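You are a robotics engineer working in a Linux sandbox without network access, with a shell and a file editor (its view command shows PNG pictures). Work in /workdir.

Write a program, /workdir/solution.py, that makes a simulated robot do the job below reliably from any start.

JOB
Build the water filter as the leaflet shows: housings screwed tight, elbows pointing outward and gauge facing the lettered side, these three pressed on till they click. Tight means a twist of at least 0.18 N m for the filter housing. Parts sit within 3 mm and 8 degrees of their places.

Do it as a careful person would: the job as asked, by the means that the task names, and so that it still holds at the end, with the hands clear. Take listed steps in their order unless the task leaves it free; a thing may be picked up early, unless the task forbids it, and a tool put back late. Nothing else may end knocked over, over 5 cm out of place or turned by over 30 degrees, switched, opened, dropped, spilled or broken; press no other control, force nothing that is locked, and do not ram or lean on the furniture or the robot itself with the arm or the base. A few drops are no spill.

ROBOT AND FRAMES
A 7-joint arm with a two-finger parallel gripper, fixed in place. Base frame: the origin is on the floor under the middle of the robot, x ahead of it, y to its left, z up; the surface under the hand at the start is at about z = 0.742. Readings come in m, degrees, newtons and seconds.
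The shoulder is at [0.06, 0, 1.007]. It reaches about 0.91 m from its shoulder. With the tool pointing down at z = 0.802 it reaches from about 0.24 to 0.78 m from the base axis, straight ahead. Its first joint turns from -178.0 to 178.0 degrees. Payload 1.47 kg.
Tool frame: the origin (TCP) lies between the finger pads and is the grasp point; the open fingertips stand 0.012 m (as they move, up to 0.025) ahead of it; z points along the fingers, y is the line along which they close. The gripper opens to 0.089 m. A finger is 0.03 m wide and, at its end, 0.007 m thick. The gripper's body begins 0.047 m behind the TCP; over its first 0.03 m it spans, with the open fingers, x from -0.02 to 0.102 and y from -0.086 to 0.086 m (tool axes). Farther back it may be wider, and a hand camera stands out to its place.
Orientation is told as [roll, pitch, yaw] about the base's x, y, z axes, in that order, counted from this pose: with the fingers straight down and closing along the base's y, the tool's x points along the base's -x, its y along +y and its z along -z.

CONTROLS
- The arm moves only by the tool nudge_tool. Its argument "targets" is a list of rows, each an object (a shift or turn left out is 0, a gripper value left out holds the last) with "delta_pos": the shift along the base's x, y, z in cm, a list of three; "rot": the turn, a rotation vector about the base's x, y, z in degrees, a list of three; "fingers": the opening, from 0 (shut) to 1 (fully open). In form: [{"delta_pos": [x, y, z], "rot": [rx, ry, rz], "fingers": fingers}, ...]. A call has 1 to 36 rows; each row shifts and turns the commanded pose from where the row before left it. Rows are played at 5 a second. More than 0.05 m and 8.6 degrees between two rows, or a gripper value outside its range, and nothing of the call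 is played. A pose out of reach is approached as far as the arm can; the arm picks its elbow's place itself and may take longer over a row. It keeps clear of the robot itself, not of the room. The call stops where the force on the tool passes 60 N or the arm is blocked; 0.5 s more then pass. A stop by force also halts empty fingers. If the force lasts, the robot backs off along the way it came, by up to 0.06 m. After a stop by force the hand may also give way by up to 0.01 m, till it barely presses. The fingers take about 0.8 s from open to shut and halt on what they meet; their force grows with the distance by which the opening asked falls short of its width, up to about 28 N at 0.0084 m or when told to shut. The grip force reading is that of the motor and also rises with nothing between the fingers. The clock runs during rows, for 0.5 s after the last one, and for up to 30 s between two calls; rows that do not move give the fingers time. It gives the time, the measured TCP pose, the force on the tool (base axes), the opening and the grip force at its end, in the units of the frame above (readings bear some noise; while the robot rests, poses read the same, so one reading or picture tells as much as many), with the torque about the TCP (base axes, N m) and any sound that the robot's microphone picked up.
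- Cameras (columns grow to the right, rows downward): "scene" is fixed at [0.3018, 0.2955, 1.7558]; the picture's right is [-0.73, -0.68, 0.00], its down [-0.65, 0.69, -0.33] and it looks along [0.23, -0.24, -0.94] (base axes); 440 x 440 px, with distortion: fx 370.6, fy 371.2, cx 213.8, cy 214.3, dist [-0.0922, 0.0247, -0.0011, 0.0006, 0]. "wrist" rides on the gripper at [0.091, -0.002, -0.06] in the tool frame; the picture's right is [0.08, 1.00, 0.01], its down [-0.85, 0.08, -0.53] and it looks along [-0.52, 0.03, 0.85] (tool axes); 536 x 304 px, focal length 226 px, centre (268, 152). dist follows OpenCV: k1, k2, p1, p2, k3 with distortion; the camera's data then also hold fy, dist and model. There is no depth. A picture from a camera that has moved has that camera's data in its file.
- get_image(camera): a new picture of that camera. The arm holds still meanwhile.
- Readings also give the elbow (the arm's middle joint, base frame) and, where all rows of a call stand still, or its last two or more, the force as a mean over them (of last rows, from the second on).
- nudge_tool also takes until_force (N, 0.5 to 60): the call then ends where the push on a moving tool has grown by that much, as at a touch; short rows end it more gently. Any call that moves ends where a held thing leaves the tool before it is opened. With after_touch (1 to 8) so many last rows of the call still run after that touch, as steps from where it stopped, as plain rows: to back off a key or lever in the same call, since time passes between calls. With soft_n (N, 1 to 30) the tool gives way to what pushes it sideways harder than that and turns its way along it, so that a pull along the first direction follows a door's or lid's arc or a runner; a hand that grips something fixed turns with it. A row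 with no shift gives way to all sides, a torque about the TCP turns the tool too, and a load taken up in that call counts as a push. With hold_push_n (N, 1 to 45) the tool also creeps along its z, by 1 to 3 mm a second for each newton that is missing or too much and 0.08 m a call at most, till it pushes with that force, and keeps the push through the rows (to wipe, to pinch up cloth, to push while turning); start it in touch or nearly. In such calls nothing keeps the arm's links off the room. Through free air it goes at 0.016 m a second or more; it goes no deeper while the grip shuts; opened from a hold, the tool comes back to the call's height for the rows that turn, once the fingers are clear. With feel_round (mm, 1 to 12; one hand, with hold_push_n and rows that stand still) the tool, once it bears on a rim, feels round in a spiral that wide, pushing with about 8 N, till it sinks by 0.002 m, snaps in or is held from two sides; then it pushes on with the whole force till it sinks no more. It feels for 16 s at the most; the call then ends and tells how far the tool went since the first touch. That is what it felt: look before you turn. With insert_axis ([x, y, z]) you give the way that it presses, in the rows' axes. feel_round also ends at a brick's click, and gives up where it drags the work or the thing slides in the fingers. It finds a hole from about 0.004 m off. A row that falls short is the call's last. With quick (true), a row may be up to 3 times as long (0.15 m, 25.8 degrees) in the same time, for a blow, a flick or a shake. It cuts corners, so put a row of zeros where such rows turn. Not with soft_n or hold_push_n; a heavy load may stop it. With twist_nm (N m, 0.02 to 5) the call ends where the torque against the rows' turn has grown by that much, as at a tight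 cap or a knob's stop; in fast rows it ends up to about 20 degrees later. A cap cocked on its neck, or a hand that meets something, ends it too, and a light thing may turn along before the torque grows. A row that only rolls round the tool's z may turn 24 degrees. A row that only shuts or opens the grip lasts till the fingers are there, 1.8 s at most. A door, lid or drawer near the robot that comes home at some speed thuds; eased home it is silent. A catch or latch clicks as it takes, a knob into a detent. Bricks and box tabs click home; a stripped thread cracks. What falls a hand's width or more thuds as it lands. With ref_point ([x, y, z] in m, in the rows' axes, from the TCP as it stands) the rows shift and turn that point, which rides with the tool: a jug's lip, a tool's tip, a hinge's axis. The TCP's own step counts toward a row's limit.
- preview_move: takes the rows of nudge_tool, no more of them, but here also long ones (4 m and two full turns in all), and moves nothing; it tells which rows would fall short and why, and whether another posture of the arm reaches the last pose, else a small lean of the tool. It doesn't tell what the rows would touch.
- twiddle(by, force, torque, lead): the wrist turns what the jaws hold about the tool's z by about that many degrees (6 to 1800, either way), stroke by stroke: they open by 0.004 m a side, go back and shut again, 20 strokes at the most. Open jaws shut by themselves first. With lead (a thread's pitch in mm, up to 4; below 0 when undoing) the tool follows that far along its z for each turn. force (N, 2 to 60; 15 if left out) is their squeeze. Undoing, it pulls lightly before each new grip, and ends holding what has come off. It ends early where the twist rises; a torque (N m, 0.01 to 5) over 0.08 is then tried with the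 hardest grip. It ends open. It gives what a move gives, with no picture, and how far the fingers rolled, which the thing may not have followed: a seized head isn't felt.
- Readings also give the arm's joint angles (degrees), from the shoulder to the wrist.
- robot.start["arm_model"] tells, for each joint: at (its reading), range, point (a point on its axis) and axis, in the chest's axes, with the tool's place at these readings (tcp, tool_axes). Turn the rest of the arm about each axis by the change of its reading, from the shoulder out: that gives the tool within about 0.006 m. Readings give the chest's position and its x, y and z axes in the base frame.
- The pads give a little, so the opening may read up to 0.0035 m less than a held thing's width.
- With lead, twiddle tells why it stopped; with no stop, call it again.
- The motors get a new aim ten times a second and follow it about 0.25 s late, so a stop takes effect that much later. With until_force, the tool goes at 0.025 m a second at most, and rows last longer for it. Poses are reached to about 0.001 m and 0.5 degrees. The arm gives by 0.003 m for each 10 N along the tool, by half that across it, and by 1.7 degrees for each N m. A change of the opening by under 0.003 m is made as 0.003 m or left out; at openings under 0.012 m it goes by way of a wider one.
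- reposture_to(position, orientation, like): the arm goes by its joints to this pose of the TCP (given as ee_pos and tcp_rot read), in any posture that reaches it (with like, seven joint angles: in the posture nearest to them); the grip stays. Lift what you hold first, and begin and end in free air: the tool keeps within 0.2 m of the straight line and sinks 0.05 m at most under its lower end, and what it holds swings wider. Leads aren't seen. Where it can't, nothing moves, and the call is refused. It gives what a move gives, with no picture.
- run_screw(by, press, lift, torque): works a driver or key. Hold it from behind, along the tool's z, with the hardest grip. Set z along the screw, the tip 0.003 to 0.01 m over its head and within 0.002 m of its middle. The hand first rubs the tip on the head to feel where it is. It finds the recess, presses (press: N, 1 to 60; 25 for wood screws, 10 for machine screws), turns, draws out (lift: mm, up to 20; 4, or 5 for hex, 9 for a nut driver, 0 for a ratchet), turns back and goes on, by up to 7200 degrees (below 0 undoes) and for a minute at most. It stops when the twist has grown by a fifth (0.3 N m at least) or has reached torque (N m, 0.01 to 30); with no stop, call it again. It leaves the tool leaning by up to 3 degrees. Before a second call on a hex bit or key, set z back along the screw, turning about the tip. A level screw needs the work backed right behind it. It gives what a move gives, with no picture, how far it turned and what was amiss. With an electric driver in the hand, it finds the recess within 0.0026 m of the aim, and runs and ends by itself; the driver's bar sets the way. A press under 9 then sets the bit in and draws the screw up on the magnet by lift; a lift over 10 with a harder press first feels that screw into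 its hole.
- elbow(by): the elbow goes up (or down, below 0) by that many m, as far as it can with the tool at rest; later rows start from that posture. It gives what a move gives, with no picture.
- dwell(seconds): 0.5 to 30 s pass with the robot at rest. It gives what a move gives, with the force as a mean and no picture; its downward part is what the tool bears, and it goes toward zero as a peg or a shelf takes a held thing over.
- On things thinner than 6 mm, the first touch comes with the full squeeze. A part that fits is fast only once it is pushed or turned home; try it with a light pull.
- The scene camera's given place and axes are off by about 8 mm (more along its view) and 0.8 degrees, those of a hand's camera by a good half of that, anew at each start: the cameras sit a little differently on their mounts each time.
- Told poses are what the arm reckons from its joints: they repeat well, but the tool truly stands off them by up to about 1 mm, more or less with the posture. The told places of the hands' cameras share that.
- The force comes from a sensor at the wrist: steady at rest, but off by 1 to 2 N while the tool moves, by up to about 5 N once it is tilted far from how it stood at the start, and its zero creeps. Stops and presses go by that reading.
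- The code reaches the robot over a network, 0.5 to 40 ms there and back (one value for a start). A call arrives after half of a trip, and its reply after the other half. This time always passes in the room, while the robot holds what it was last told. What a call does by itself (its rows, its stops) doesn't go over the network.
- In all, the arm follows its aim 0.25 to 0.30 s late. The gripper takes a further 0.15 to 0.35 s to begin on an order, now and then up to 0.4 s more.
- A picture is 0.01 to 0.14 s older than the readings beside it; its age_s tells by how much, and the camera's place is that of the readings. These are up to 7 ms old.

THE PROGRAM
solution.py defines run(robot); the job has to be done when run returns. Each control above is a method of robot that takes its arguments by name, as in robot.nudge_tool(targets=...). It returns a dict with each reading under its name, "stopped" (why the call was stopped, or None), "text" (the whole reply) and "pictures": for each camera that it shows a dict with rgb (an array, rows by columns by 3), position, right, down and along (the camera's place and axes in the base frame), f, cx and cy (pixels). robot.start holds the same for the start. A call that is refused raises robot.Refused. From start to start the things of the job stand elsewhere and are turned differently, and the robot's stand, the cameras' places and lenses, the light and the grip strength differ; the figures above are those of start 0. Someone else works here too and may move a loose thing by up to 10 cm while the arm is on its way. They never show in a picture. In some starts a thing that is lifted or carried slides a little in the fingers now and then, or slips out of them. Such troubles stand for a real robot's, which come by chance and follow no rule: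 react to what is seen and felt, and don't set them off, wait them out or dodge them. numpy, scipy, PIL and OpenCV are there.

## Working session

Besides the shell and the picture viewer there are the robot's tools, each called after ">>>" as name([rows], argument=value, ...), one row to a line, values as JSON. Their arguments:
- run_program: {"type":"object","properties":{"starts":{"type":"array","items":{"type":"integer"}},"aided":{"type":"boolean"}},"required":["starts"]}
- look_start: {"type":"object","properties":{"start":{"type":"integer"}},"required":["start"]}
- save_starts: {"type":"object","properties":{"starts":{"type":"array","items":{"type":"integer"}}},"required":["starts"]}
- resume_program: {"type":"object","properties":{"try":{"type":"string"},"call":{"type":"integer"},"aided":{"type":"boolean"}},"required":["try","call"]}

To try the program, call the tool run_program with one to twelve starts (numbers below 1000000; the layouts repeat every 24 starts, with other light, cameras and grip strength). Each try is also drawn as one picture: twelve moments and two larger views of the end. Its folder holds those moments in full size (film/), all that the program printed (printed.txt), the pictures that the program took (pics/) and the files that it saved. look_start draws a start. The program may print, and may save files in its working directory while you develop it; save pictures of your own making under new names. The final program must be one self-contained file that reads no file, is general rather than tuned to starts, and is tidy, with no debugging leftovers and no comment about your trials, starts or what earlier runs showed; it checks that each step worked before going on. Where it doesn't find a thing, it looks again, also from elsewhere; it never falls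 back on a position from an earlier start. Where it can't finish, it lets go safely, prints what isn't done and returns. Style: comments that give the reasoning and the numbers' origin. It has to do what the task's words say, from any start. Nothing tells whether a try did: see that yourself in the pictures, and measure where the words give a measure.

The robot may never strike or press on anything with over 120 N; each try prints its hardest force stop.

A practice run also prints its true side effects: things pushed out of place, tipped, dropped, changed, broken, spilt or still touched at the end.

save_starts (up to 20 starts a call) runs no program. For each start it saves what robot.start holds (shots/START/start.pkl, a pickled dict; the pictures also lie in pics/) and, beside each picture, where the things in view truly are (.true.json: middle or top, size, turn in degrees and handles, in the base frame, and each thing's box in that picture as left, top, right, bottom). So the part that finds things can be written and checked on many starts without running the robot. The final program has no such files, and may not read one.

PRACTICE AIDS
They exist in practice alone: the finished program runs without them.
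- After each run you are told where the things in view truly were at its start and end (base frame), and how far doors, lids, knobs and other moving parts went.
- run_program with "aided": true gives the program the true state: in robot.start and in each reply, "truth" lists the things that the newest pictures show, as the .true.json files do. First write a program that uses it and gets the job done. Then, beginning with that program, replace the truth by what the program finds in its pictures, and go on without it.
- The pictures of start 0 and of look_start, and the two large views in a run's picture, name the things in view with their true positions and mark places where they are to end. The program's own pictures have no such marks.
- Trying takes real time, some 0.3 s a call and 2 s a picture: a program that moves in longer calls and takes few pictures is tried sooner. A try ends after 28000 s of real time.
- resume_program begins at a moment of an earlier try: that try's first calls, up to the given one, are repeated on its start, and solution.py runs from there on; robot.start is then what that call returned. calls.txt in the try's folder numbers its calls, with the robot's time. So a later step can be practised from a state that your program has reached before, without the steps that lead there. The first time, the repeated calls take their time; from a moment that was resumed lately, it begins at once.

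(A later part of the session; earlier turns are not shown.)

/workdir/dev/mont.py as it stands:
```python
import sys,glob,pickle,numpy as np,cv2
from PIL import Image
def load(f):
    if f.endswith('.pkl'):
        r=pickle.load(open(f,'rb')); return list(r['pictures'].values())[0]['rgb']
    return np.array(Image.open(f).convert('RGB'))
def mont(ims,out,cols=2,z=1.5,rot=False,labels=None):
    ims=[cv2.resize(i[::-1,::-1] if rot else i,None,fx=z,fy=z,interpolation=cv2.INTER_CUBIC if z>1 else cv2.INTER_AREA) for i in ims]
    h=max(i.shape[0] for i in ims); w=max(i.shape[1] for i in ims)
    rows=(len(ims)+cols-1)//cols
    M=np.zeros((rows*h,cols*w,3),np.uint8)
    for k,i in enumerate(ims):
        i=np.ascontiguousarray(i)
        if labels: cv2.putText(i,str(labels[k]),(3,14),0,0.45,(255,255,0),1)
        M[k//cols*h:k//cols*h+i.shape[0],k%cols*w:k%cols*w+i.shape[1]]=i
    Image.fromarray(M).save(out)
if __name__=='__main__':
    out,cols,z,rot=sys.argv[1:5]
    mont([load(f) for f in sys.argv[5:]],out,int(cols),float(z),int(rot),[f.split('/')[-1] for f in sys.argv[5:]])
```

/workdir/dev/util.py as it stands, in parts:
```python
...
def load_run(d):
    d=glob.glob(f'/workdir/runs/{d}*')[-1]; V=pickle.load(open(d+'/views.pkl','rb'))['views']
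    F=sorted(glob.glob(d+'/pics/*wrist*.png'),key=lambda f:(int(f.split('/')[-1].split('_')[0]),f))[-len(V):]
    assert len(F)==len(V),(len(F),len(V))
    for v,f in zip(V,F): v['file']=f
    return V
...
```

>>> run_program(starts=[0,1,2,3,4,5,6,7,8,9,10,11], aided=true)

```text
start 0: the program ran to its end; ended at 876 s after 450 calls; force stops 0; side effects: none; picture: runs/015_start0/film.png
truly, at the start (base frame, m): filter head middle [0.55, 0.042, 0.769], turned -108.0 degrees; seat washer middle [0.449, 0.433, 0.75], turned -41.0 degrees; end cap middle [0.549, 0.438, 0.752], turned 29.0 degrees; sediment cartridge middle [0.598, 0.399, 0.79], turned -73.0 degrees; seat washer middle [0.435, 0.383, 0.75], turned 31.0 degrees; end cap middle [0.513, 0.329, 0.752], turned 12.0 degrees; carbon cartridge middle [0.584, 0.261, 0.79], turned -106.0 degrees; seat washer middle [0.416, 0.289, 0.75], turned -171.0 degrees; end cap middle [0.485, 0.269, 0.752], turned 19.0 degrees; softener cartridge middle [0.603, 0.318, 0.79], turned 103.0 degrees; inlet elbow middle [0.408, -0.203, 0.762], turned -170.0 degrees; outlet elbow middle [0.382, -0.31, 0.762], turned -136.0 degrees; filter housing middle [0.553, -0.195, 0.809], turned 63.0 degrees; pressure gauge middle [0.457, -0.261, 0.773], turned -153.0 degrees; filter housing middle [0.57, -0.268, 0.809], turned 112.0 degrees; filter housing middle [0.538, -0.35, 0.809], turned 125.0 degrees
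truly, at the end (base frame, m): filter head middle [0.55, 0.042, 0.769], turned -108.0 degrees; sediment cartridge middle [0.591, 0.114, 0.824], turned -121.0 degrees; carbon cartridge middle [0.567, 0.037, 0.824], turned -153.0 degrees; softener cartridge middle [0.541, -0.039, 0.824], turned 36.0 degrees; inlet elbow middle [0.552, 0.169, 0.787], turned -108.0 degrees; outlet elbow middle [0.477, -0.061, 0.787], turned -108.0 degrees; filter housing middle [0.591, 0.114, 0.835], turned -32.0 degrees; pressure gauge middle [0.5, 0.017, 0.799], turned 72.0 degrees; filter housing middle [0.566, 0.037, 0.835], turned 26.0 degrees; filter housing middle [0.541, -0.039, 0.835], turned -50.0 degrees; parts tray middle [0.506, -0.259, 0.749], turned -97.0 degrees; parts tray middle [0.546, 0.347, 0.749], turned -106.0 degrees
The filter is built.

start 1: the program ran to its end; ended at 144 s after 78 calls; force stops 0; side effects: filter seal is still touched; picture: runs/015_start1/film.png
truly, at the start (base frame, m): filter head middle [0.613, 0.118, 0.761], turned -96.0 degrees; seat washer middle [0.463, 0.497, 0.741], turned -139.0 degrees; end cap middle [0.508, 0.504, 0.744], turned -35.0 degrees; sediment cartridge middle [0.627, 0.489, 0.782], turned -127.0 degrees; seat washer middle [0.418, 0.401, 0.741], turned -52.0 degrees; end cap middle [0.52, 0.392, 0.744], turned -118.0 degrees; carbon cartridge middle [0.62, 0.392, 0.782], turned -19.0 degrees; seat washer middle [0.434, 0.346, 0.741], turned -143.0 degrees; end cap middle [0.49, 0.34, 0.744], turned -33.0 degrees; softener cartridge middle [0.61, 0.34, 0.782], turned -170.0 degrees; inlet elbow middle [0.487, -0.133, 0.753], turned -179.0 degrees; outlet elbow middle [0.497, -0.297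, 0.753], turned -103.0 degrees; filter housing middle [0.664, -0.086, 0.802], turned 157.0 degrees; pressure gauge middle [0.566, -0.19, 0.765], turned -129.0 degrees; filter housing middle [0.677, -0.17, 0.802], turned -58.0 degrees; filter housing middle [0.658, -0.261, 0.802], turned 103.0 degrees
truly, at the end (base frame, m): filter head middle [0.612, 0.118, 0.761], turned -97.0 degrees; seat washer middle [0.463, 0.497, 0.741], turned -139.0 degrees; end cap middle [0.508, 0.504, 0.744], turned -35.0 degrees; sediment cartridge middle [0.627, 0.489, 0.782], turned -127.0 degrees; seat washer middle [0.418, 0.401, 0.741], turned -52.0 degrees; end cap middle [0.52, 0.392, 0.744], turned -118.0 degrees; carbon cartridge middle [0.62, 0.392, 0.782], turned -19.0 degrees; seat washer middle [0.619, 0.035, 0.794], turned 139.0 degrees; end cap middle [0.49, 0.34, 0.744], turned -33.0 degrees; softener cartridge middle [0.61, 0.34, 0.782], turned -170.0 degrees; inlet elbow middle [0.487, -0.133, 0.753], turned -179.0 degrees; outlet elbow middle [0.497, -0.297, 0.753], turned -103.0 degrees; filter housing middle [0.664, -0.086, 0.802], turned 157.0 degrees; pressure gauge middle [0.566, -0.19, 0.765], turned -129.0 degrees; filter housing middle [0.677, -0.17, 0.802], turned -58.0 degrees; filter housing middle [0.658, -0.261, 0.802], turned 103.0 degrees
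Trying again: the seat washer does not go onto its seat.
Not done: there is no room to put the seat washer down.

start 2: the program ran to its end; ended at 123 s after 53 calls; force stops 0; side effects: filter seal is still touched; picture: runs/015_start2/film.png
truly, at the start (base frame, m): filter head middle [0.545, 0.051, 0.776], turned -82.0 degrees; seat washer middle [0.441, 0.41, 0.754], turned -102.0 degrees; end cap middle [0.484, 0.447, 0.756], turned -12.0 degrees; sediment cartridge middle [0.584, 0.374, 0.799], turned -153.0 degrees; seat washer middle [0.406, 0.355, 0.754], turned 130.0 degrees; end cap middle [0.505, 0.375, 0.756], turned 98.0 degrees; carbon cartridge middle [0.577, 0.451, 0.799], turned -154.0 degrees; seat washer middle [0.415, 0.29, 0.754], turned 31.0 degrees; end cap middle [0.486, 0.276, 0.756], turned 36.0 degrees; softener cartridge middle [0.574, 0.275, 0.799], turned 173.0 degrees; inlet elbow middle [0.445, -0.339, 0.767], turned 25.0 degrees; outlet elbow middle [0.427, -0.227, 0.767], turned 156.0 degrees; filter housing middle [0.607, -0.193, 0.82], turned 168.0 degrees; pressure gauge middle [0.523, -0.257, 0.78], turned 50.0 degrees; filter housing middle [0.599, -0.276, 0.82], turned 35.0 degrees; filter housing middle [0.632, -0.343, 0.82], turned -112.0 degrees
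truly, at the end (base frame, m): filter head middle [0.545, 0.051, 0.776], turned -82.0 degrees; seat washer middle [0.441, 0.411, 0.754], turned -102.0 degrees; end cap middle [0.484, 0.447, 0.756], turned -12.0 degrees; sediment cartridge middle [0.584, 0.374, 0.799], turned -153.0 degrees; seat washer middle [0.406, 0.356, 0.769], turned 130.0 degrees; end cap middle [0.505, 0.375, 0.756], turned 98.0 degrees; carbon cartridge middle [0.577, 0.451, 0.799], turned -154.0 degrees; seat washer middle [0.576, -0.037, 0.784], turned 40.0 degrees; end cap middle [0.486, 0.276, 0.756], turned 36.0 degrees; softener cartridge middle [0.574, 0.275, 0.799], turned 173.0 degrees; inlet elbow middle [0.445, -0.339, 0.767], turned 25.0 degrees; outlet elbow middle [0.427, -0.227, 0.767], turned 156.0 degrees; filter housing middle [0.607, -0.193, 0.82], turned 168.0 degrees; pressure gauge middle [0.523, -0.257, 0.78], turned 50.0 degrees; filter housing middle [0.599, -0.276, 0.82], turned 35.0 degrees; filter housing middle [0.632, -0.343, 0.82], turned -112.0 degrees
Trying again: there is no room to put the seat washer down.
Not done: there is no room to put the seat washer down.

start 3: the program ran to its end; ended at 964 s after 517 calls; force stops 0; side effects: none; picture: runs/015_start3/film.png
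truly, at the start (base frame, m): filter head middle [0.55, 0.051, 0.776], turned -90.0 degrees; seat washer middle [0.46, 0.449, 0.756], turned -173.0 degrees; end cap middle [0.519, 0.477, 0.758], turned -37.0 degrees; sediment cartridge middle [0.602, 0.442, 0.797], turned 145.0 degrees; seat washer middle [0.428, 0.37, 0.756], turned -93.0 degrees; end cap middle [0.522, 0.392, 0.758], turned 5.0 degrees; carbon cartridge middle [0.62, 0.377, 0.797], turned -177.0 degrees; seat washer middle [0.42, 0.293, 0.756], turned 100.0 degrees; end cap middle [0.502, 0.283, 0.758], turned -171.0 degrees; softener cartridge middle [0.609, 0.275, 0.797], turned 44.0 degrees; inlet elbow middle [0.389, -0.198, 0.768], turned 45.0 degrees; outlet elbow middle [0.404, -0.322, 0.768], turned -32.0 degrees; filter housing middle [0.545, -0.156, 0.817], turned -147.0 degrees; pressure gauge middle [0.446, -0.234, 0.78], turned 12.0 degrees; filter housing middle [0.536, -0.262, 0.817], turned -79.0 degrees; filter housing middle [0.537, -0.37, 0.817], turned -63.0 degrees
truly, at the end (base frame, m): filter head middle [0.551, 0.051, 0.776], turned -90.0 degrees; sediment cartridge middle [0.569, 0.134, 0.832], turned 145.0 degrees; carbon cartridge middle [0.568, 0.051, 0.832], turned 112.0 degrees; softener cartridge middle [0.568, -0.032, 0.832], turned 15.0 degrees; inlet elbow middle [0.512, 0.176, 0.795], turned -90.0 degrees; outlet elbow middle [0.511, -0.074, 0.795], turned -92.0 degrees; filter housing middle [0.568, 0.134, 0.844], turned 138.0 degrees; pressure gauge middle [0.51, 0.01, 0.807], turned -90.0 degrees; filter housing middle [0.568, 0.051, 0.844], turned -141.0 degrees; filter housing middle [0.568, -0.032, 0.844], turned 127.0 degrees; parts tray middle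 [0.498, -0.256, 0.754], turned -94.0 degrees
Trying again: a move was stopped (stopped in row 4: the held thing left the tool; the commanded pose is now the measured one).
The filter is built.

start 4: the program ran to its end; ended at 199 s after 124 calls; force stops 0; side effects: filter seal is still touched; picture: runs/015_start4/film.png
truly, at the start (base frame, m): filter head middle [0.52, -0.095, 0.773], turned -90.0 degrees; seat washer middle [0.393, 0.251, 0.753], turned -158.0 degrees; end cap middle [0.457, 0.281, 0.755], turned -107.0 degrees; sediment cartridge middle [0.549, 0.115, 0.795], turned -56.0 degrees; seat washer middle [0.406, 0.185, 0.753], turned 14.0 degrees; end cap middle [0.479, 0.186, 0.755], turned 29.0 degrees; carbon cartridge middle [0.579, 0.195, 0.795], turned -54.0 degrees; seat washer middle [0.383, 0.13, 0.753], turned 1.0 degrees; end cap middle [0.48, 0.126, 0.755], turned -96.0 degrees; softener cartridge middle [0.574, 0.279, 0.795], turned -6.0 degrees; inlet elbow middle [0.354, -0.306, 0.765], turned 11.0 degrees; outlet elbow middle [0.329, -0.47, 0.765], turned 0.0 degrees; filter housing middle [0.539, -0.344, 0.815], turned -86.0 degrees; pressure gauge middle [0.418, -0.419, 0.778], turned -141.0 degrees; filter housing middle [0.493, -0.421, 0.815], turned 69.0 degrees; filter housing middle [0.521, -0.501, 0.815], turned 130.0 degrees
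truly, at the end (base frame, m): filter head middle [0.52, -0.095, 0.773], turned -90.0 degrees; seat washer middle [0.393, 0.251, 0.753], turned -158.0 degrees; end cap middle [0.457, 0.281, 0.755], turned -107.0 degrees; sediment cartridge middle [0.549, 0.115, 0.795], turned -56.0 degrees; seat washer middle [0.526, -0.093, 0.814], turned -56.0 degrees; end cap middle [0.479, 0.186, 0.755], turned 29.0 degrees; carbon cartridge middle [0.579, 0.195, 0.795], turned -54.0 degrees; seat washer middle [0.539, -0.18, 0.78], turned -19.0 degrees; end cap middle [0.48, 0.126, 0.755], turned -96.0 degrees; softener cartridge middle [0.574, 0.279, 0.795], turned -6.0 degrees; inlet elbow middle [0.354, -0.306, 0.765], turned 11.0 degrees; outlet elbow middle [0.329, -0.47, 0.765], turned 0.0 degrees; filter housing middle [0.539, -0.344, 0.815], turned -86.0 degrees; pressure gauge middle [0.418, -0.419, 0.778], turned -141.0 degrees; filter housing middle [0.493, -0.421, 0.815], turned 69.0 degrees; filter housing middle [0.521, -0.501, 0.815], turned 130.0 degrees
Trying again: the seat washer does not go onto its seat.
Not done: there is no room to put the seat washer down.

start 5: the program ran to its end; ended at 285 s after 145 calls; force stops 0; side effects: none; picture: runs/015_start5/film.png
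truly, at the start (base frame, m): filter head middle [0.441, 0.009, 0.767], turned -83.0 degrees; seat washer middle [0.381, 0.439, 0.747], turned 52.0 degrees; end cap middle [0.477, 0.394, 0.749], turned -121.0 degrees; sediment cartridge middle [0.536, 0.335, 0.788], turned 160.0 degrees; seat washer middle [0.41, 0.341, 0.747], turned -92.0 degrees; end cap middle [0.47, 0.342, 0.749], turned 131.0 degrees; carbon cartridge middle [0.577, 0.234, 0.788], turned 119.0 degrees; seat washer middle [0.407, 0.258, 0.747], turned 73.0 degrees; end cap middle [0.455, 0.259, 0.749], turned -126.0 degrees; softener cartridge middle [0.566, 0.4, 0.788], turned -4.0 degrees; inlet elbow middle [0.338, -0.38, 0.759], turned 144.0 degrees; outlet elbow middle [0.358, -0.229, 0.759], turned -154.0 degrees; filter housing middle [0.498, -0.234, 0.808], turned 172.0 degrees; pressure gauge middle [0.367, -0.317, 0.771], turned -56.0 degrees; filter housing middle [0.485, -0.343, 0.808], turned 121.0 degrees; filter housing middle [0.458, -0.418, 0.808], turned -34.0 degrees
truly, at the end (base frame, m): filter head middle [0.441, 0.009, 0.767], turned -83.0 degrees; seat washer middle [0.381, 0.439, 0.747], turned 52.0 degrees; end cap middle [0.477, 0.394, 0.749], turned -121.0 degrees; sediment cartridge middle [0.536, 0.335, 0.788], turned 160.0 degrees; seat washer middle [0.458, 0.011, 0.774], turned 123.0 degrees; end cap middle [0.47, 0.342, 0.749], turned 131.0 degrees; carbon cartridge middle [0.577, 0.234, 0.788], turned 119.0 degrees; seat washer middle [0.468, -0.072, 0.774], turned 42.0 degrees; end cap middle [0.455, 0.259, 0.749], turned -126.0 degrees; softener cartridge middle [0.566, 0.4, 0.788], turned -4.0 degrees; inlet elbow middle [0.338, -0.38, 0.759],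 turned 144.0 degrees; outlet elbow middle [0.358, -0.229, 0.759], turned -154.0 degrees; filter housing middle [0.498, -0.234, 0.808], turned 172.0 degrees; pressure gauge middle [0.367, -0.317, 0.771], turned -56.0 degrees; filter housing middle [0.485, -0.343, 0.808], turned 121.0 degrees; filter housing middle [0.458, -0.418, 0.808], turned -34.0 degrees
Looking again: a inlet elbow is not to be seen.
Trying again: there is no room to take the seat washer.
Trying again: there is no room to take the seat washer.
Trying again: there is no room to take the seat washer.
Not done: the seat washer could not be mounted.

start 6: the program ran to its end; ended at 1048 s after 589 calls; force stops 0; side effects: none; picture: runs/015_start6/film.png
truly, at the start (base frame, m): filter head middle [0.499, 0.045, 0.766], turned -93.0 degrees; seat washer middle [0.401, 0.436, 0.746], turned 158.0 degrees; end cap middle [0.472, 0.461, 0.748], turned 173.0 degrees; sediment cartridge middle [0.585, 0.44, 0.788], turned -35.0 degrees; seat washer middle [0.406, 0.383, 0.746], turned -113.0 degrees; end cap middle [0.47, 0.356, 0.748], turned -143.0 degrees; carbon cartridge middle [0.572, 0.354, 0.788], turned -21.0 degrees; seat washer middle [0.402, 0.312, 0.746], turned -114.0 degrees; end cap middle [0.491, 0.282, 0.748], turned -78.0 degrees; softener cartridge middle [0.557, 0.296, 0.788], turned -151.0 degrees; inlet elbow middle [0.341, -0.324, 0.758], turned -36.0 degrees; outlet elbow middle [0.352, -0.207, 0.758], turned -55.0 degrees; filter housing middle [0.52, -0.182, 0.809], turned 174.0 degrees; pressure gauge middle [0.409, -0.28, 0.771], turned -125.0 degrees; filter housing middle [0.505, -0.251, 0.809], turned -161.0 degrees; filter housing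 middle [0.519, -0.343, 0.809], turned -25.0 degrees
truly, at the end (base frame, m): filter head middle [0.5, 0.044, 0.766], turned -93.0 degrees; sediment cartridge middle [0.522, 0.129, 0.826], turned -128.0 degrees; carbon cartridge middle [0.518, 0.043, 0.826], turned -54.0 degrees; softener cartridge middle [0.514, -0.043, 0.826], turned 148.0 degrees; inlet elbow middle [0.466, 0.177, 0.786], turned -92.0 degrees; outlet elbow middle [0.453, -0.084, 0.786], turned -95.0 degrees; filter housing middle [0.522, 0.13, 0.837], turned -76.0 degrees; pressure gauge middle [0.455, 0.004, 0.799], turned 87.0 degrees; filter housing middle [0.518, 0.044, 0.837], turned -81.0 degrees; filter housing middle [0.513, -0.043, 0.837], turned -23.0 degrees; parts tray middle [0.462, -0.26, 0.744], turned -93.0 degrees; water filter leaflet middle [0.77, -0.183, 0.87], turned -97.0 degrees
Trying again: the inlet elbow does not go onto its seat.
Trying again: the outlet elbow does not go onto its seat.
Trying again: the outlet elbow does not go onto its seat.
The filter is built.

start 7: the program ran to its end; ended at 875 s after 457 calls; force stops 0; side effects: none; picture: runs/015_start7/film.png
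truly, at the start (base frame, m): filter head middle [0.547, 0.041, 0.777], turned -105.0 degrees; seat washer middle [0.425, 0.456, 0.755], turned 95.0 degrees; end cap middle [0.499, 0.457, 0.757], turned 106.0 degrees; sediment cartridge middle [0.608, 0.443, 0.8], turned -176.0 degrees; seat washer middle [0.439, 0.367, 0.755], turned 134.0 degrees; end cap middle [0.502, 0.386, 0.757], turned -26.0 degrees; carbon cartridge middle [0.579, 0.384, 0.8], turned -113.0 degrees; seat washer middle [0.437, 0.284, 0.755], turned 86.0 degrees; end cap middle [0.511, 0.282, 0.757], turned -17.0 degrees; softener cartridge middle [0.598, 0.281, 0.8], turned 62.0 degrees; inlet elbow middle [0.382, -0.161, 0.768], turned -37.0 degrees; outlet elbow middle [0.338, -0.3, 0.768], turned -3.0 degrees; filter housing middle [0.508, -0.183, 0.822], turned 69.0 degrees; pressure gauge middle [0.4, -0.256, 0.781], turned -66.0 degrees; filter housing middle [0.519, -0.258, 0.822], turned 25.0 degrees; filter housing middle [0.497, -0.354, 0.822], turned 2.0 degrees
truly, at the end (base frame, m): filter head middle [0.547, 0.041, 0.777], turned -105.0 degrees; end cap middle [0.588, 0.124, 0.888], turned 171.0 degrees; sediment cartridge middle [0.588, 0.124, 0.839], turned 81.0 degrees; carbon cartridge middle [0.566, 0.036, 0.839], turned 162.0 degrees; softener cartridge middle [0.542, -0.053, 0.839], turned 19.0 degrees; inlet elbow middle [0.541, 0.185, 0.798], turned -104.0 degrees; outlet elbow middle [0.471, -0.082, 0.798], turned -105.0 degrees; filter housing middle [0.589, 0.124, 0.852], turned 151.0 degrees; pressure gauge middle [0.492, 0.008, 0.811], turned -104.0 degrees; filter housing middle [0.566, 0.036, 0.852], turned 126.0 degrees; filter housing middle [0.542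, -0.052, 0.852], turned 43.0 degrees; parts tray middle [0.46, -0.261, 0.753], turned -102.0 degrees
The filter is built.

start 8: the program ran to its end; ended at 895 s after 484 calls; force stops 0; side effects: none; picture: runs/015_start8/film.png
truly, at the start (base frame, m): filter head middle [0.59, 0.019, 0.762], turned -107.0 degrees; seat washer middle [0.442, 0.411, 0.743], turned -110.0 degrees; end cap middle [0.514, 0.45, 0.746], turned -131.0 degrees; sediment cartridge middle [0.591, 0.437, 0.783], turned -90.0 degrees; seat washer middle [0.442, 0.323, 0.743], turned -116.0 degrees; end cap middle [0.495, 0.342, 0.746], turned -135.0 degrees; carbon cartridge middle [0.629, 0.334, 0.783], turned -41.0 degrees; seat washer middle [0.442, 0.241, 0.743], turned -166.0 degrees; end cap middle [0.522, 0.261, 0.746], turned 53.0 degrees; softener cartridge middle [0.608, 0.276, 0.783], turned -146.0 degrees; inlet elbow middle [0.421, -0.208, 0.755], turned -14.0 degrees; outlet elbow middle [0.427, -0.355, 0.755], turned 136.0 degrees; filter housing middle [0.584, -0.202, 0.803], turned 87.0 degrees; pressure gauge middle [0.482, -0.289, 0.767], turned -39.0 degrees; filter housing middle [0.614, -0.273, 0.803], turned -177.0 degrees; filter housing middle [0.589, -0.367, 0.803], turned -76.0 degrees
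truly, at the end (base frame, m): filter head middle [0.59, 0.018, 0.762], turned -107.0 degrees; sediment cartridge middle [0.63, 0.091, 0.818], turned -16.0 degrees; carbon cartridge middle [0.607, 0.013, 0.818], turned -88.0 degrees; softener cartridge middle [0.583, -0.065, 0.818], turned 148.0 degrees; inlet elbow middle [0.589, 0.146, 0.781], turned -107.0 degrees; outlet elbow middle [0.518, -0.088, 0.781], turned -109.0 degrees; filter housing middle [0.63, 0.091, 0.829], turned -151.0 degrees; pressure gauge middle [0.54, -0.009, 0.793], turned -107.0 degrees; filter housing middle [0.606, 0.013, 0.829], turned -45.0 degrees; filter housing middle [0.583, -0.064, 0.829], turned 25.0 degrees; parts tray middle [0.541, -0.291, 0.742], turned -94.0 degrees; parts tray middle [0.549, 0.341, 0.742], turned -90.0 degrees
Trying again: the seat washer does not go onto its seat.
The filter is built.

start 9: the program ran to its end; ended at 921 s after 476 calls; force stops 0; side effects: none; picture: runs/015_start9/film.png
truly, at the start (base frame, m): filter head middle [0.585, 0.039, 0.768], turned -88.0 degrees; seat washer middle [0.436, 0.414, 0.746], turned 43.0 degrees; end cap middle [0.507, 0.394, 0.749], turned -32.0 degrees; sediment cartridge middle [0.58, 0.423, 0.79], turned 67.0 degrees; seat washer middle [0.401, 0.362, 0.746], turned 66.0 degrees; end cap middle [0.49, 0.314, 0.749], turned -107.0 degrees; carbon cartridge middle [0.588, 0.264, 0.79], turned -41.0 degrees; seat washer middle [0.435, 0.271, 0.746], turned -109.0 degrees; end cap middle [0.487, 0.272, 0.749], turned -35.0 degrees; softener cartridge middle [0.59, 0.322, 0.79], turned 169.0 degrees; inlet elbow middle [0.459, -0.368, 0.759], turned 152.0 degrees; outlet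 elbow middle [0.482, -0.244, 0.759], turned -29.0 degrees; filter housing middle [0.652, -0.214, 0.812], turned 169.0 degrees; pressure gauge middle [0.56, -0.278, 0.772], turned 96.0 degrees; filter housing middle [0.644, -0.306, 0.812], turned -156.0 degrees; filter housing middle [0.632, -0.382, 0.812], turned -19.0 degrees
truly, at the end (base frame, m): filter head middle [0.586, 0.039, 0.768], turned -88.0 degrees; sediment cartridge middle [0.601, 0.129, 0.829], turned 130.0 degrees; carbon cartridge middle [0.605, 0.039, 0.829], turned -69.0 degrees; softener cartridge middle [0.608, -0.05, 0.829], turned 103.0 degrees; inlet elbow middle [0.539, 0.172, 0.788], turned -88.0 degrees; outlet elbow middle [0.549, -0.097, 0.788], turned -89.0 degrees; filter housing middle [0.601, 0.129, 0.841], turned 112.0 degrees; pressure gauge middle [0.543, -0.007, 0.801], turned 92.0 degrees; filter housing middle [0.604, 0.039, 0.841], turned 147.0 degrees; filter housing middle [0.607, -0.05, 0.841], turned 175.0 degrees; parts tray middle [0.592, -0.293, 0.745], turned -95.0 degrees; parts tray middle [0.536, 0.34, 0.745], turned -91.0 degrees
Trying again: a move was stopped (stopped in row 4: the held thing left the tool; the commanded pose is now the measured one).
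Trying again: a move was stopped (stopped in row 4: the held thing left the tool; the commanded pose is now the measured one).
The filter is built.

start 10: the program ran to its end; ended at 353 s after 224 calls; force stops 0; side effects: the hand isn't clear of filter softener; picture: runs/015_start10/film.png
truly, at the start (base frame, m): filter head middle [0.578, -0.021, 0.775], turned -97.0 degrees; seat washer middle [0.562, 0.419, 0.756], turned 156.0 degrees; end cap middle [0.629, 0.38, 0.758], turned 69.0 degrees; sediment cartridge middle [0.642, 0.198, 0.796], turned -165.0 degrees; seat washer middle [0.548, 0.326, 0.756], turned -129.0 degrees; end cap middle [0.584, 0.301, 0.758], turned -135.0 degrees; carbon cartridge middle [0.667, 0.263, 0.796], turned 47.0 degrees; seat washer middle [0.496, 0.22, 0.756], turned -64.0 degrees; end cap middle [0.586, 0.244, 0.758], turned 143.0 degrees; softener cartridge middle [0.72, 0.332, 0.796], turned 21.0 degrees; inlet elbow middle [0.41, -0.271, 0.767], turned 92.0 degrees; outlet elbow middle [0.411, -0.401, 0.767], turned 10.0 degrees; filter housing middle [0.59, -0.257, 0.815], turned 162.0 degrees; pressure gauge middle [0.501, -0.322, 0.779], turned 19.0 degrees; filter housing middle [0.598, -0.353, 0.815], turned -6.0 degrees; filter housing middle [0.579, -0.432, 0.815], turned 178.0 degrees
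truly, at the end (base frame, m): filter head middle [0.578, -0.021, 0.775], turned -97.0 degrees; seat washer middle [0.612, 0.055, 0.799], turned -111.0 degrees; end cap middle [0.629, 0.38, 0.758], turned 69.0 degrees; sediment cartridge middle [0.642, 0.198, 0.796], turned -165.0 degrees; seat washer middle [0.595, -0.023, 0.782], turned -116.0 degrees; end cap middle [0.584, 0.301, 0.758], turned -135.0 degrees; carbon cartridge middle [0.667, 0.263, 0.796], turned 47.0 degrees; seat washer middle [0.593, -0.102, 0.795], turned -84.0 degrees; end cap middle [0.586, 0.244, 0.758], turned 143.0 degrees; softener cartridge middle [0.474, -0.249, 0.796], turned -78.0 degrees; inlet elbow middle [0.41, -0.271, 0.767], turned 92.0 degrees; outlet elbow middle [0.411, -0.401, 0.767], turned 10.0 degrees; filter housing middle [0.59, -0.257, 0.815], turned 162.0 degrees; pressure gauge middle [0.501, -0.322, 0.779], turned 19.0 degrees; filter housing middle [0.598, -0.353, 0.815], turned -6.0 degrees; filter housing middle [0.579, -0.432, 0.815], turned 178.0 degrees
Trying again: the softener cartridge does not go onto its seat.
Trying again: the softener cartridge does not go onto its seat.
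Trying again: the softener cartridge does not go onto its seat.
Not done: the softener cartridge could not be mounted.

start 11: the program ran to its end; ended at 162 s after 87 calls; force stops 0; side effects: the hand isn't clear of filter seal; picture: runs/015_start11/film.png
truly, at the start (base frame, m): filter head middle [0.611, 0.007, 0.769], turned -100.0 degrees; seat washer middle [0.471, 0.37, 0.749], turned 1.0 degrees; end cap middle [0.518, 0.418, 0.751], turned -35.0 degrees; sediment cartridge middle [0.6, 0.384, 0.791], turned 171.0 degrees; seat washer middle [0.43, 0.295, 0.749], turned -170.0 degrees; end cap middle [0.508, 0.307, 0.751], turned -131.0 degrees; carbon cartridge middle [0.6, 0.303, 0.791], turned 93.0 degrees; seat washer middle [0.435, 0.23, 0.749], turned 73.0 degrees; end cap middle [0.518, 0.258, 0.751], turned 40.0 degrees; softener cartridge middle [0.592, 0.227, 0.791], turned 159.0 degrees; inlet elbow middle [0.426, -0.292, 0.761], turned 113.0 degrees; outlet elbow middle [0.49, -0.389, 0.761], turned -72.0 degrees; filter housing middle [0.614, -0.23, 0.811], turned -22.0 degrees; pressure gauge middle [0.527, -0.312, 0.773], turned 8.0 degrees; filter housing middle [0.614, -0.309, 0.811], turned 154.0 degrees; filter housing middle [0.598, -0.39, 0.811], turned -42.0 degrees
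truly, at the end (base frame, m): filter head middle [0.611, 0.007, 0.769], turned -100.0 degrees; seat washer middle [0.471, 0.37, 0.749], turned 1.0 degrees; end cap middle [0.518, 0.418, 0.751], turned -35.0 degrees; sediment cartridge middle [0.6, 0.384, 0.791], turned 171.0 degrees; seat washer middle [0.43, 0.295, 0.749], turned -171.0 degrees; end cap middle [0.508, 0.307, 0.751], turned -131.0 degrees; carbon cartridge middle [0.6, 0.303, 0.791], turned 93.0 degrees; end cap middle [0.518, 0.258, 0.751], turned 40.0 degrees; softener cartridge middle [0.592, 0.227, 0.791], turned 159.0 degrees; inlet elbow middle [0.426, -0.292, 0.761], turned 113.0 degrees; outlet elbow middle [0.49, -0.389, 0.761], turned -72.0 degrees; filter housing middle [0.614, -0.23, 0.811], turned -22.0 degrees; pressure gauge middle [0.527, -0.312, 0.773], turned 8.0 degrees; parts tray middle [0.559, 0.315, 0.748], turned -88.0 degrees
Trying again: there is no room to put the seat washer down.
Not done: there is no room to put the seat washer down.
```

```bash
cd /workdir; for n in 0 1 2 3 4 5 6 7 8 9 10 11; do echo "== $n"; grep -E 'TRUE|!!|refound|mount \[' runs/015_start$n/log.txt | sed 's/  */ /g' | cut -c1-130 | head -14; done
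```

```text
== 0
 mount [-3.5 -0.6 6.4] [ 0.1 0.3 -0.3] size 0.9455 ERR [-0.7 0.1 -0.2 -0.1] tilt 0/0.0
== 1
 mount [ 1.9 -1.3 -2.2] [-0.2 0.1 0. ] size 0.9673 ERR [-1.5 1.7 -0.6 -0. ] tilt 0/0.0
 !! slide_on v21 score 0.92 the seat washer does not go onto its seat
 !! park v21 score 0.92 there is no room to put the seat washer down
== 2
 mount [0.3 3. 7.4] [0.3 0.2 0.1] size 1.0630 ERR [-0.2 -0.5 0.8 -0.2] tilt 0/0.0
 !! park v16 score 0.97 there is no room to put the seat washer down
 !! park v16 score 0.97 there is no room to put the seat washer down
== 3
 mount [ 1.8 0.1 -7. ] [-0.3 -0. -0.1] size 0.9745 ERR [-0.1 -0.6 0.8 -0.5] tilt 0/0.0
 TRUE SLIDE call 278 nudge_tool [-4.1 -1. 15. ] tilt 1 yaw -81.0
 !! take v67 score 0.94 a move was stopped (stopped in row 4: the held thing left the tool; the commanded pose is now the measured
 refound filter housing [ 530.9 -261.1 752.9] ERR [-1.1 -1.1 1.9 0. ] tilt 0/0.0
 TRUE SLIDE call 358 nudge_tool [-2.2 -1.1 0. ] tilt 2 yaw -142.0
 TRUE SLIDE call 417 nudge_tool [-2.5 1.7 2.3] tilt 1 yaw -90.0
 TRUE SLIDE call 502 nudge_tool [ 0.2 2.2 -1.9] tilt 0 yaw -90.0
== 4
 mount [ 1.7 0.1 -4.2] [-0.1 -0.2 -0.3] size 0.9927 ERR [-0.8 -0.5 1. 0.4] tilt 0/0.0
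 !! slide_on v32 score 0.96 the seat washer does not go onto its seat
 !! park v32 score 0.96 there is no room to put the seat washer down
== 5
 mount [ 0.2 -1.4 7.5] [-0.2 -0.1 -0.1] size 0.9805 ERR [ 0.1 -0. -0.2 0. ] tilt 0/0.0
 !! find_parts v10 score 0.98 a inlet elbow is not to be seen
 mount [ 0.2 -1.4 7.6] [-0.2 -0.2 -0.1] size 0.9805 ERR [ 0.1 0.1 -0.3 -0. ] tilt 0/0.0
 !! mount_once v34 score 0.99 there is no room to take the seat washer
 refound seat washer [381.3 439.2 742.2] ERR [0.3 0.2 0.2 0. ] tilt 0/0.0
 !! mount_once v39 score 0.99 there is no room to take the seat washer
 refound seat washer [381.5 439.1 742.4] ERR [0.5 0.1 0.4 0. ] tilt 0/0.0
 !! mount_once v44 score 0.99 there is no room to take the seat washer
 refound seat washer [381.4 439.1 742.2] ERR [0.4 0.1 0.2 0. ] tilt 0/0.0
 !! mount_part v49 score 0.99 the seat washer could not be mounted
== 6
 mount [ 0.4 1.5 -2.6] [ 0.1 0.1 -0.4] size 1.0120 ERR [-0.7 -0.9 0.5 -0. ] tilt 0/0.0
 TRUE SLIDE call 289 nudge_tool [ 0. -1.8 -1.4] tilt 0 yaw -77.0
 !! slide_on v82 score 0.84 the inlet elbow does not go onto its seat
 !! slide_on v97 score 0.96 the outlet elbow does not go onto its seat
 !! slide_on v107 score 0.93 the outlet elbow does not go onto its seat
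== 7
 mount [-7.4 -1.5 -5.6] [-0.5 0.1 -0.4] size 1.0733 ERR [-0.8 -0.1 -0.2 0.1] tilt 0/0.0
 TRUE SLIDE call 177 nudge_tool [-0.1 -0.2 -2.7] tilt 0 yaw -65.0
== 8
 mount [-2.3 -2. -4. ] [-0.1 -0.2 0.1] size 0.9528 ERR [-0.3 -0.2 1.2 0.2] tilt 0/0.0
 !! slide_on v26 score 0.95 the seat washer does not go onto its seat
== 9
 mount [ 5.4 5.1 -3.6] [-0.3 0.7 -0.2] size 1.0508 ERR [-0.4 0.1 0.9 0.1] tilt 0/0.0
 TRUE SLIDE call 295 nudge_tool [ 2.6 -1.7 15.2] tilt 0 yaw -18.0
 !! take v68 score 0.99 a move was stopped (stopped in row 4: the held thing left the tool; the commanded pose is now the measured
 refound filter housing [ 631.5 -382.6 741.6] ERR [ 0.5 -0.6 0.6 0. ] tilt 0/0.0
 TRUE SLIDE call 316 nudge_tool [ 6. -1.5 13.7] tilt 2 yaw -17.0
 !! take v75 score 0.99 a move was stopped (stopped in row 4: the held thing left the tool; the commanded pose is now the measured
 refound filter housing [ 631.9 -383.8 741.4] ERR [0.9 0.2 0.4 0. ] tilt 0/0.0
 TRUE SLIDE call 395 nudge_tool [-1. 0.3 2.8] tilt 1 yaw -88.0
== 10
 mount [ 2.9 0.5 -8.1] [ 0.3 -0.5 -0. ] size 0.9458 ERR [-0.5 0.1 0.9 -0.1] tilt 0/0.0
 !! slide_on v33 score 0.84 the softener cartridge does not go onto its seat
 !! slide_on v43 score 0.91 the softener cartridge does not go onto its seat
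 !! slide_on v53 score 0.91 the softener cartridge does not go onto its seat
 !! mount_part v54 score 0.93 the softener cartridge could not be mounted
== 11
 mount [1.6 2.3 1.9] [-0.5 0.2 -0.5] size 0.9899 ERR [ 0.1 -0.2 0.3 -0.2] tilt 0/0.0
 TRUE SLIDE call 39 nudge_tool [ 0.1 -0.2 3.5] tilt 0 yaw 62.0
 TRUE SLIDE call 87 nudge_tool [ 5.9 -0.2 12.3] tilt 0 yaw -171.0
 !! park v24 score 0.99 there is no room to put the seat washer down
 !! park v24 score 0.99 there is no room to put the seat washer down
```

View /workdir/runs/015_start0/film.png

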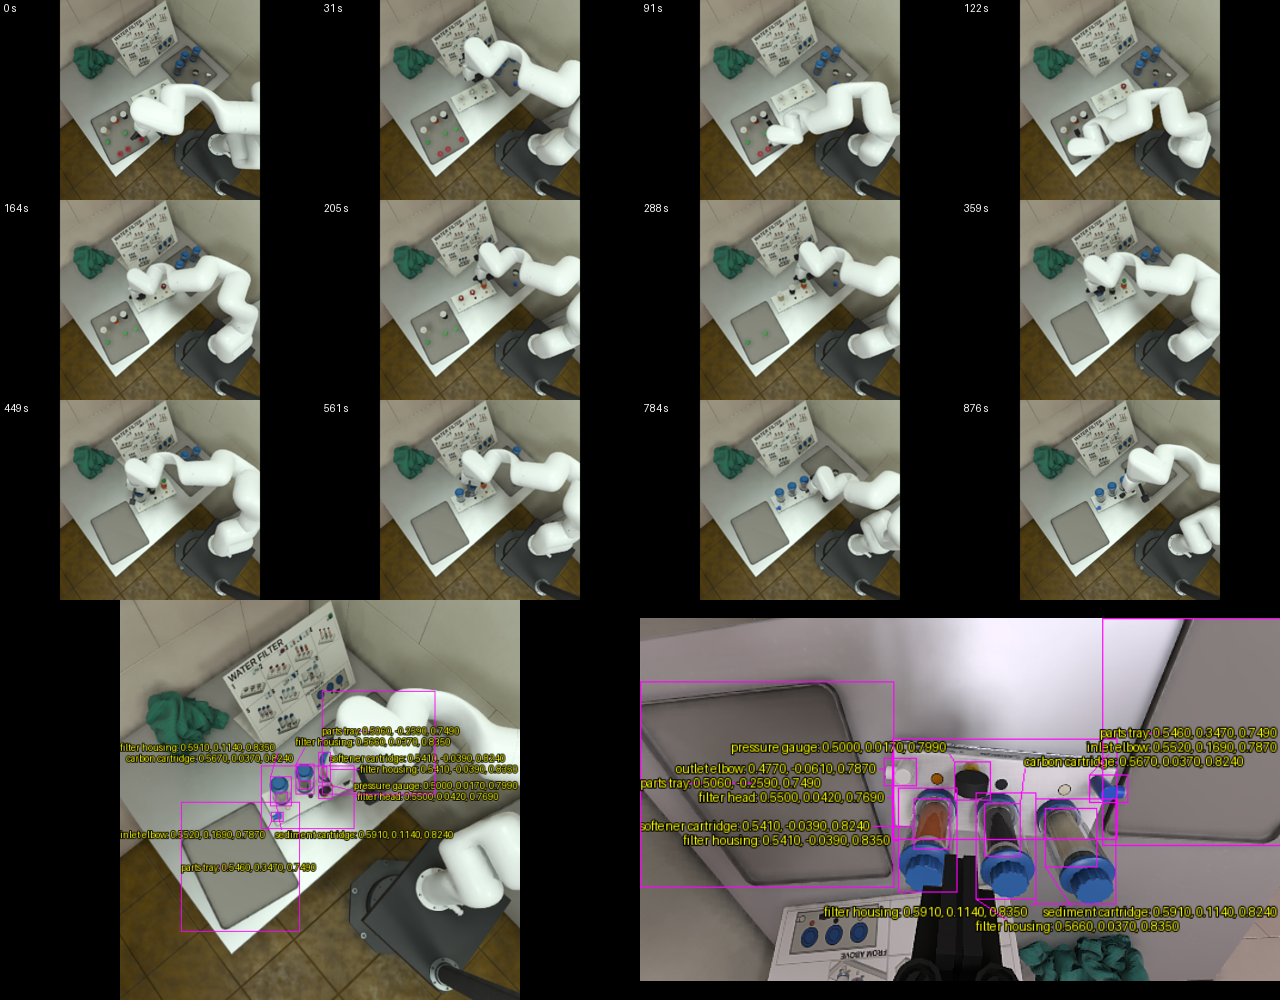

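```bash
cd /workdir && dev/lg 015_start1/ | head -14; dev/calls 015_start1/ 33 52 150; echo; dev/lg 015_start10 | sed -n 2,32p
```

```text
 trays [array([282., 318.]), array([268., 318.])]
> mount_part seat washer (call 31)
 loose v11 seat washer 0.83 moved [-0.6 0.2] ERR [-0.6 -0.4 -0.4 0. ]
 load v12 seat washer 0.66/0.66 slid [-0.3 -0.2] ERR [ 0. -0.5 -0.4 0. ]
 load v13 seat washer 0.89/0.89 slid [-6.8 -0. 7.1] [ 0. -10.4 -0. ] ERR [-7. 1.1 -7.3] tilt 0/10.4
 head v13 0.95 moved ERR [-0.5 0.2 0.9 -0.1]
 load v14 seat washer 0.80/0.76 slid [ 0. -0.2] ERR [-4.9 0.6 -4.7 0. ] tilt 10/0.2
 head v14 0.93 moved [-0.1 0.] ERR [-0.6 0.2 0.9 -0.1]
 head v15 0.94 moved [-0. -0.3 -0. ] ERR [-0.6 -0.1 0.9 -0.1]
 seat v15 seat washer 0.56 off [ 1.8 -1.2] [0. 0.1 0. ] ERR [-8.4 0.9 1.7 0. ] tilt 83/0.0
> mount_part seat washer (call 48)
 loose v16 seat washer 0.94 moved [-0.1 0.5] ERR [ 0. 0.5 -0.2 0. ]
 load v17 seat washer 0.78/0.77 slid [ 0.4 0.2 -0. ] ERR [ 0.3 0.2 -0.2]
 load v18 seat washer 0.78/0.70 slid [-0.2 -0. -0. ] ERR [-0.5 0.4 0.2]
 head v18 0.91 moved [-0.1 0.3] ERR [-0.6 0.2 0.9 -0.1]
 head v19 0.94 moved [ 0.1 -0.1 -0. ] ERR [-0.5 0.1 0.9 -0.1]
 seat v19 seat washer 1.00 off [-0.3 -0.1 0.1] [ 0.2 -0.1 -0. ] ERR [-0.3 -0.1 0.7]
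> mount_part seat washer (call 63)
 loose v20 seat washer 0.92 moved [0.1 0.3 0.1] ERR [-0.3 -0.3 -0.4]
 load v21 seat washer 0.86/0.86 slid [-0.2 0.] ERR [-0.4 -0.1 -0.4 0. ]
 load v22 seat washer 0.77/0.77 slid [-8.5 -0.1 8.9] [ -0. -12.7] ERR [-8.3 2. -8.5 0. ] tilt 0/12.8
 head v22 0.94 moved [0.2 0.2] ERR [-0.3 0.3 0.9 -0.1]
 load v23 seat washer 0.77/0.75 slid [-0.9 -0. -0. ] ERR [-6.3 1. -6.4] tilt 13/0.1
 head v23 0.95 moved [-0.2 -0.1 -0. ] ERR [-0.5 0.2 0.9 -0.1]
 head v24 0.97 moved [ 0.2 0.3 -0. ] ERR [-0.3 0.5 0.9 -0.1]
 seat v24 seat washer 0.63 off [1.4 1.3 0.1] ERR [-7.2 2. -5.3] tilt 55/0.0
> mount_part softener cartridge (call 80)
 loose v25 softener cartridge 0.79 moved [-0.2 -0.4 -0.1] ERR [-0.1 0.1 0.5]
 load v26 softener cartridge 0.88/0.88 slid [ 0. 0. -0.] ERR [-0. 0.1 0.5]
 load v27 softener cartridge 0.93/0.93 slid [ 0.5 -0.2] ERR [-0.7 -0.6 1.4 0. ]
 head v27 0.87 moved [-0.2 -0.4 -0.1] ERR [-0.5 0.1 0.9 -0.2]grep: /workdir/runs/015_start1/*/log.txt: No such file or directory
Traceback (most recent call last):
  File "/workdir/dev/calls", line 3, in <module>
    for l in open(glob.glob(f'/workdir/runs/{sys.argv[1]}*/log.txt')[-1]):
                  ~~~~~~~~~~~~~~~~~~~~~~~~~~~~~~~~~~~~~~~~~~~~~~~~~~^^^^
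IndexError: list index out of range
```

```bash
cd /workdir && sed -i 's#runs/$1\*/log.txt#runs/$1/log.txt#' dev/lg && sed -i "s#{sys.argv\[1\]}\*/log.txt#{sys.argv[1]}/log.txt#" dev/calls && sed -i "s#runs/{d}\*'#runs/{d}'#" dev/util.py; dev/lg 015_start1 | head -12; dev/calls 015_start1 33 50 150; echo; dev/lg 015_start10 | sed -n 2,28p;  dev/calls 015_start10 42 49 150
```

```text
 mount [ 1.9 -1.3 -2.2] [-0.2 0.1] size 0.9673 ERR [-1.5 1.7 -0.6 -0. ]
 trays [array([272., 330.]), array([332., 260.])]
> mount_part seat washer (call 31)
 loose v11 seat washer 0.97 moved [ 0.3 -0.3] ERR [-1.5 -0. -0.9 0. ]
 load v12 seat washer 0.87/0.87 slid [ 8.8 -0.1 -8.5] [ 0. 10.4 -0. ] ERR [1.4 9.4 7.6] tilt 0/10.4
 load v13 seat washer 0.83/0.73 slid [-0.5 -0.4 -0. ] ERR [7.7 1.5 9.6] tilt 10/0.2
 head v13 0.91 moved [-0.1 0.2 -0. ] ERR [-1.7 1.9 -0.6 -0. ]
 load v14 seat washer 0.82/0.82 slid [-2.4 -0.2 2.8] [-0. 4. -0.] ERR [5.1 1.5 4.9] tilt 2/3.8
 head v14 0.91 moved [ 0. -0.1] ERR [-1.6 1.8 -0.6 -0. ]
 load v15 seat washer 0.92/0.80 slid [-0.4 -0.3] ERR [5.1 2.2 4.1 0. ] tilt 4/0.2
 head v15 0.92 moved [-0.1 0.3] ERR [-1.7 2.1 -0.6 -0. ]
 load v16 seat washer 0.87/0.81 slid [ 0.2 0.2 -0. ] ERR [5.3 2.4 4.4] tilt 5/0.3
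33 16  [.4318 .345 .7786] [.2 .2 -109.9] F [.09 -.18 .37] T [.01 .0 .01] w .0456 .0 -.3
35 3  [.4331 .3464 .7797] [.0 -.3 -109.9] F [.05 -.28 .64] T [.02 .0 .0] w .0456 .0 -.6
36 6 until_force: 3.5 [.4333 .3459 .7622] [.0 -.3 -109.9] F [-.2 .0 .5] T [-.01 -.02 .01] w .0456 .0 1.3
37 3  [.4333 .3459 .7622] [.0 -.3 -109.9] F [-.22 -.08 .6] T [.02 -.01 .01] w .0307 7.4 1.3
39 4  [.4331 .346 .7777] [.0 -.3 -109.9] F [.08 -.23 .42] T [.02 .03 .0] w .0307 7.1 .2
40 22  [.6157 .0357 .8164] [.0 -1.5 174.1] F [.1 .14 .12] T [-.03 -.01 .01] w .0307 7.5 22.0
42 3  [.616 .0363 .8133] [.0 -1.5 174.2] F [-2.0 .23 3.61] T [-.02 .04 .02] w .0304 7.6 22.1
43 26 until_force: 3.5 [.6164 .0363 .8128] [.0 -1.5 174.1] F [-.3 .0 1.0] T [-.01 .01 .01] w .0304 6.4 22.1 ["stopped in row 3: the force on the tool 
44 3  [.6166 .0355 .8207] [.0 -1.4 174.1] F [-.04 -.15 .39] T [.02 -.04 .0] w .0304 7.5 21.8
45 3  [.615 .0352 .817] [-.3 -1.9 173.7] F [.12 -.03 .2] T [.0 .0 .0] w .0304 7.0 22.0
47 3  [.6198 .0344 .8192] [-.2 -14.6 173.8] F [.03 -.26 .12] T [.02 .01 .0] w .0304 7.2 21.1
49 3  [.6217 .0346 .8138] [-.2 -14.5 173.8] F [.06 -.05 .28] T [-.01 .0 .01] w .0304 6.9 21.1
50 24 until_force: 3.5 [.6214 .0346 .813] [-.2 -14.6 173.8] F [-.4 -.1 1.0] T [.03 .0 .01] w .0304 6.5 21.1 ["stopped in row 5: the force on the tool 

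 trays [array([282., 318.]), array([268., 318.])]
> mount_part seat washer (call 31)
 loose v11 seat washer 0.83 moved [-0.6 0.2] ERR [-0.6 -0.4 -0.4 0. ]
 load v12 seat washer 0.66/0.66 slid [-0.3 -0.2] ERR [ 0. -0.5 -0.4 0. ]
 load v13 seat washer 0.89/0.89 slid [-6.8 -0. 7.1] [ 0. -10.4 -0. ] ERR [-7. 1.1 -7.3] tilt 0/10.4
 head v13 0.95 moved ERR [-0.5 0.2 0.9 -0.1]
 load v14 seat washer 0.80/0.76 slid [ 0. -0.2] ERR [-4.9 0.6 -4.7 0. ] tilt 10/0.2
 head v14 0.93 moved [-0.1 0.] ERR [-0.6 0.2 0.9 -0.1]
 head v15 0.94 moved [-0. -0.3 -0. ] ERR [-0.6 -0.1 0.9 -0.1]
 seat v15 seat washer 0.56 off [ 1.8 -1.2] [0. 0.1 0. ] ERR [-8.4 0.9 1.7 0. ] tilt 83/0.0
> mount_part seat washer (call 48)
 loose v16 seat washer 0.94 moved [-0.1 0.5] ERR [ 0. 0.5 -0.2 0. ]
 load v17 seat washer 0.78/0.77 slid [ 0.4 0.2 -0. ] ERR [ 0.3 0.2 -0.2]
 load v18 seat washer 0.78/0.70 slid [-0.2 -0. -0. ] ERR [-0.5 0.4 0.2]
 head v18 0.91 moved [-0.1 0.3] ERR [-0.6 0.2 0.9 -0.1]
 head v19 0.94 moved [ 0.1 -0.1 -0. ] ERR [-0.5 0.1 0.9 -0.1]
 seat v19 seat washer 1.00 off [-0.3 -0.1 0.1] [ 0.2 -0.1 -0. ] ERR [-0.3 -0.1 0.7]
> mount_part seat washer (call 63)
 loose v20 seat washer 0.92 moved [0.1 0.3 0.1] ERR [-0.3 -0.3 -0.4]
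 load v21 seat washer 0.86/0.86 slid [-0.2 0.] ERR [-0.4 -0.1 -0.4 0. ]
 load v22 seat washer 0.77/0.77 slid [-8.5 -0.1 8.9] [ -0. -12.7] ERR [-8.3 2. -8.5 0. ] tilt 0/12.8
 head v22 0.94 moved [0.2 0.2] ERR [-0.3 0.3 0.9 -0.1]
 load v23 seat washer 0.77/0.75 slid [-0.9 -0. -0. ] ERR [-6.3 1. -6.4] tilt 13/0.1
 head v23 0.95 moved [-0.2 -0.1 -0. ] ERR [-0.5 0.2 0.9 -0.1]
 head v24 0.97 moved [ 0.2 0.3 -0. ] ERR [-0.3 0.5 0.9 -0.1]
 seat v24 seat washer 0.63 off [1.4 1.3 0.1] ERR [-7.2 2. -5.3] tilt 55/0.0
> mount_part softener cartridge (call 80)
42 4  [.5851 -.1024 .846] [.0 1.2 172.9] F [.25 .28 -.19] T [-.02 -.03 -.01] w .0301 8.1 6.9
44 3  [.5854 -.1024 .8409] [.0 1.2 172.9] F [-.2 .19 .01] T [-.01 -.03 .0] w .0301 8.2 7.4
45 24 until_force: 3.5 [.5867 -.1024 .827] [.0 1.2 173.0] F [-.3 .1 1.5] T [-.02 .0 -.01] w .0301 7.4 8.5 ["stopped in row 18: the force on the tool c
46 3  [.5865 -.1023 .827] [.0 1.2 173.0] F [.05 .12 .3] T [.01 .02 -.01] w .0403 .0 8.5
47 3  [.5865 -.1023 .827] [.0 1.2 173.0] F [.03 .1 .25] T [-.01 .01 -.01] w .0403 .0 8.5
49 3  [.5855 -.1026 .8274] [-.3 1.6 172.9] F [.11 .22 -.04] T [-.03 .02 -.02] w .0455 .0 8.1
```

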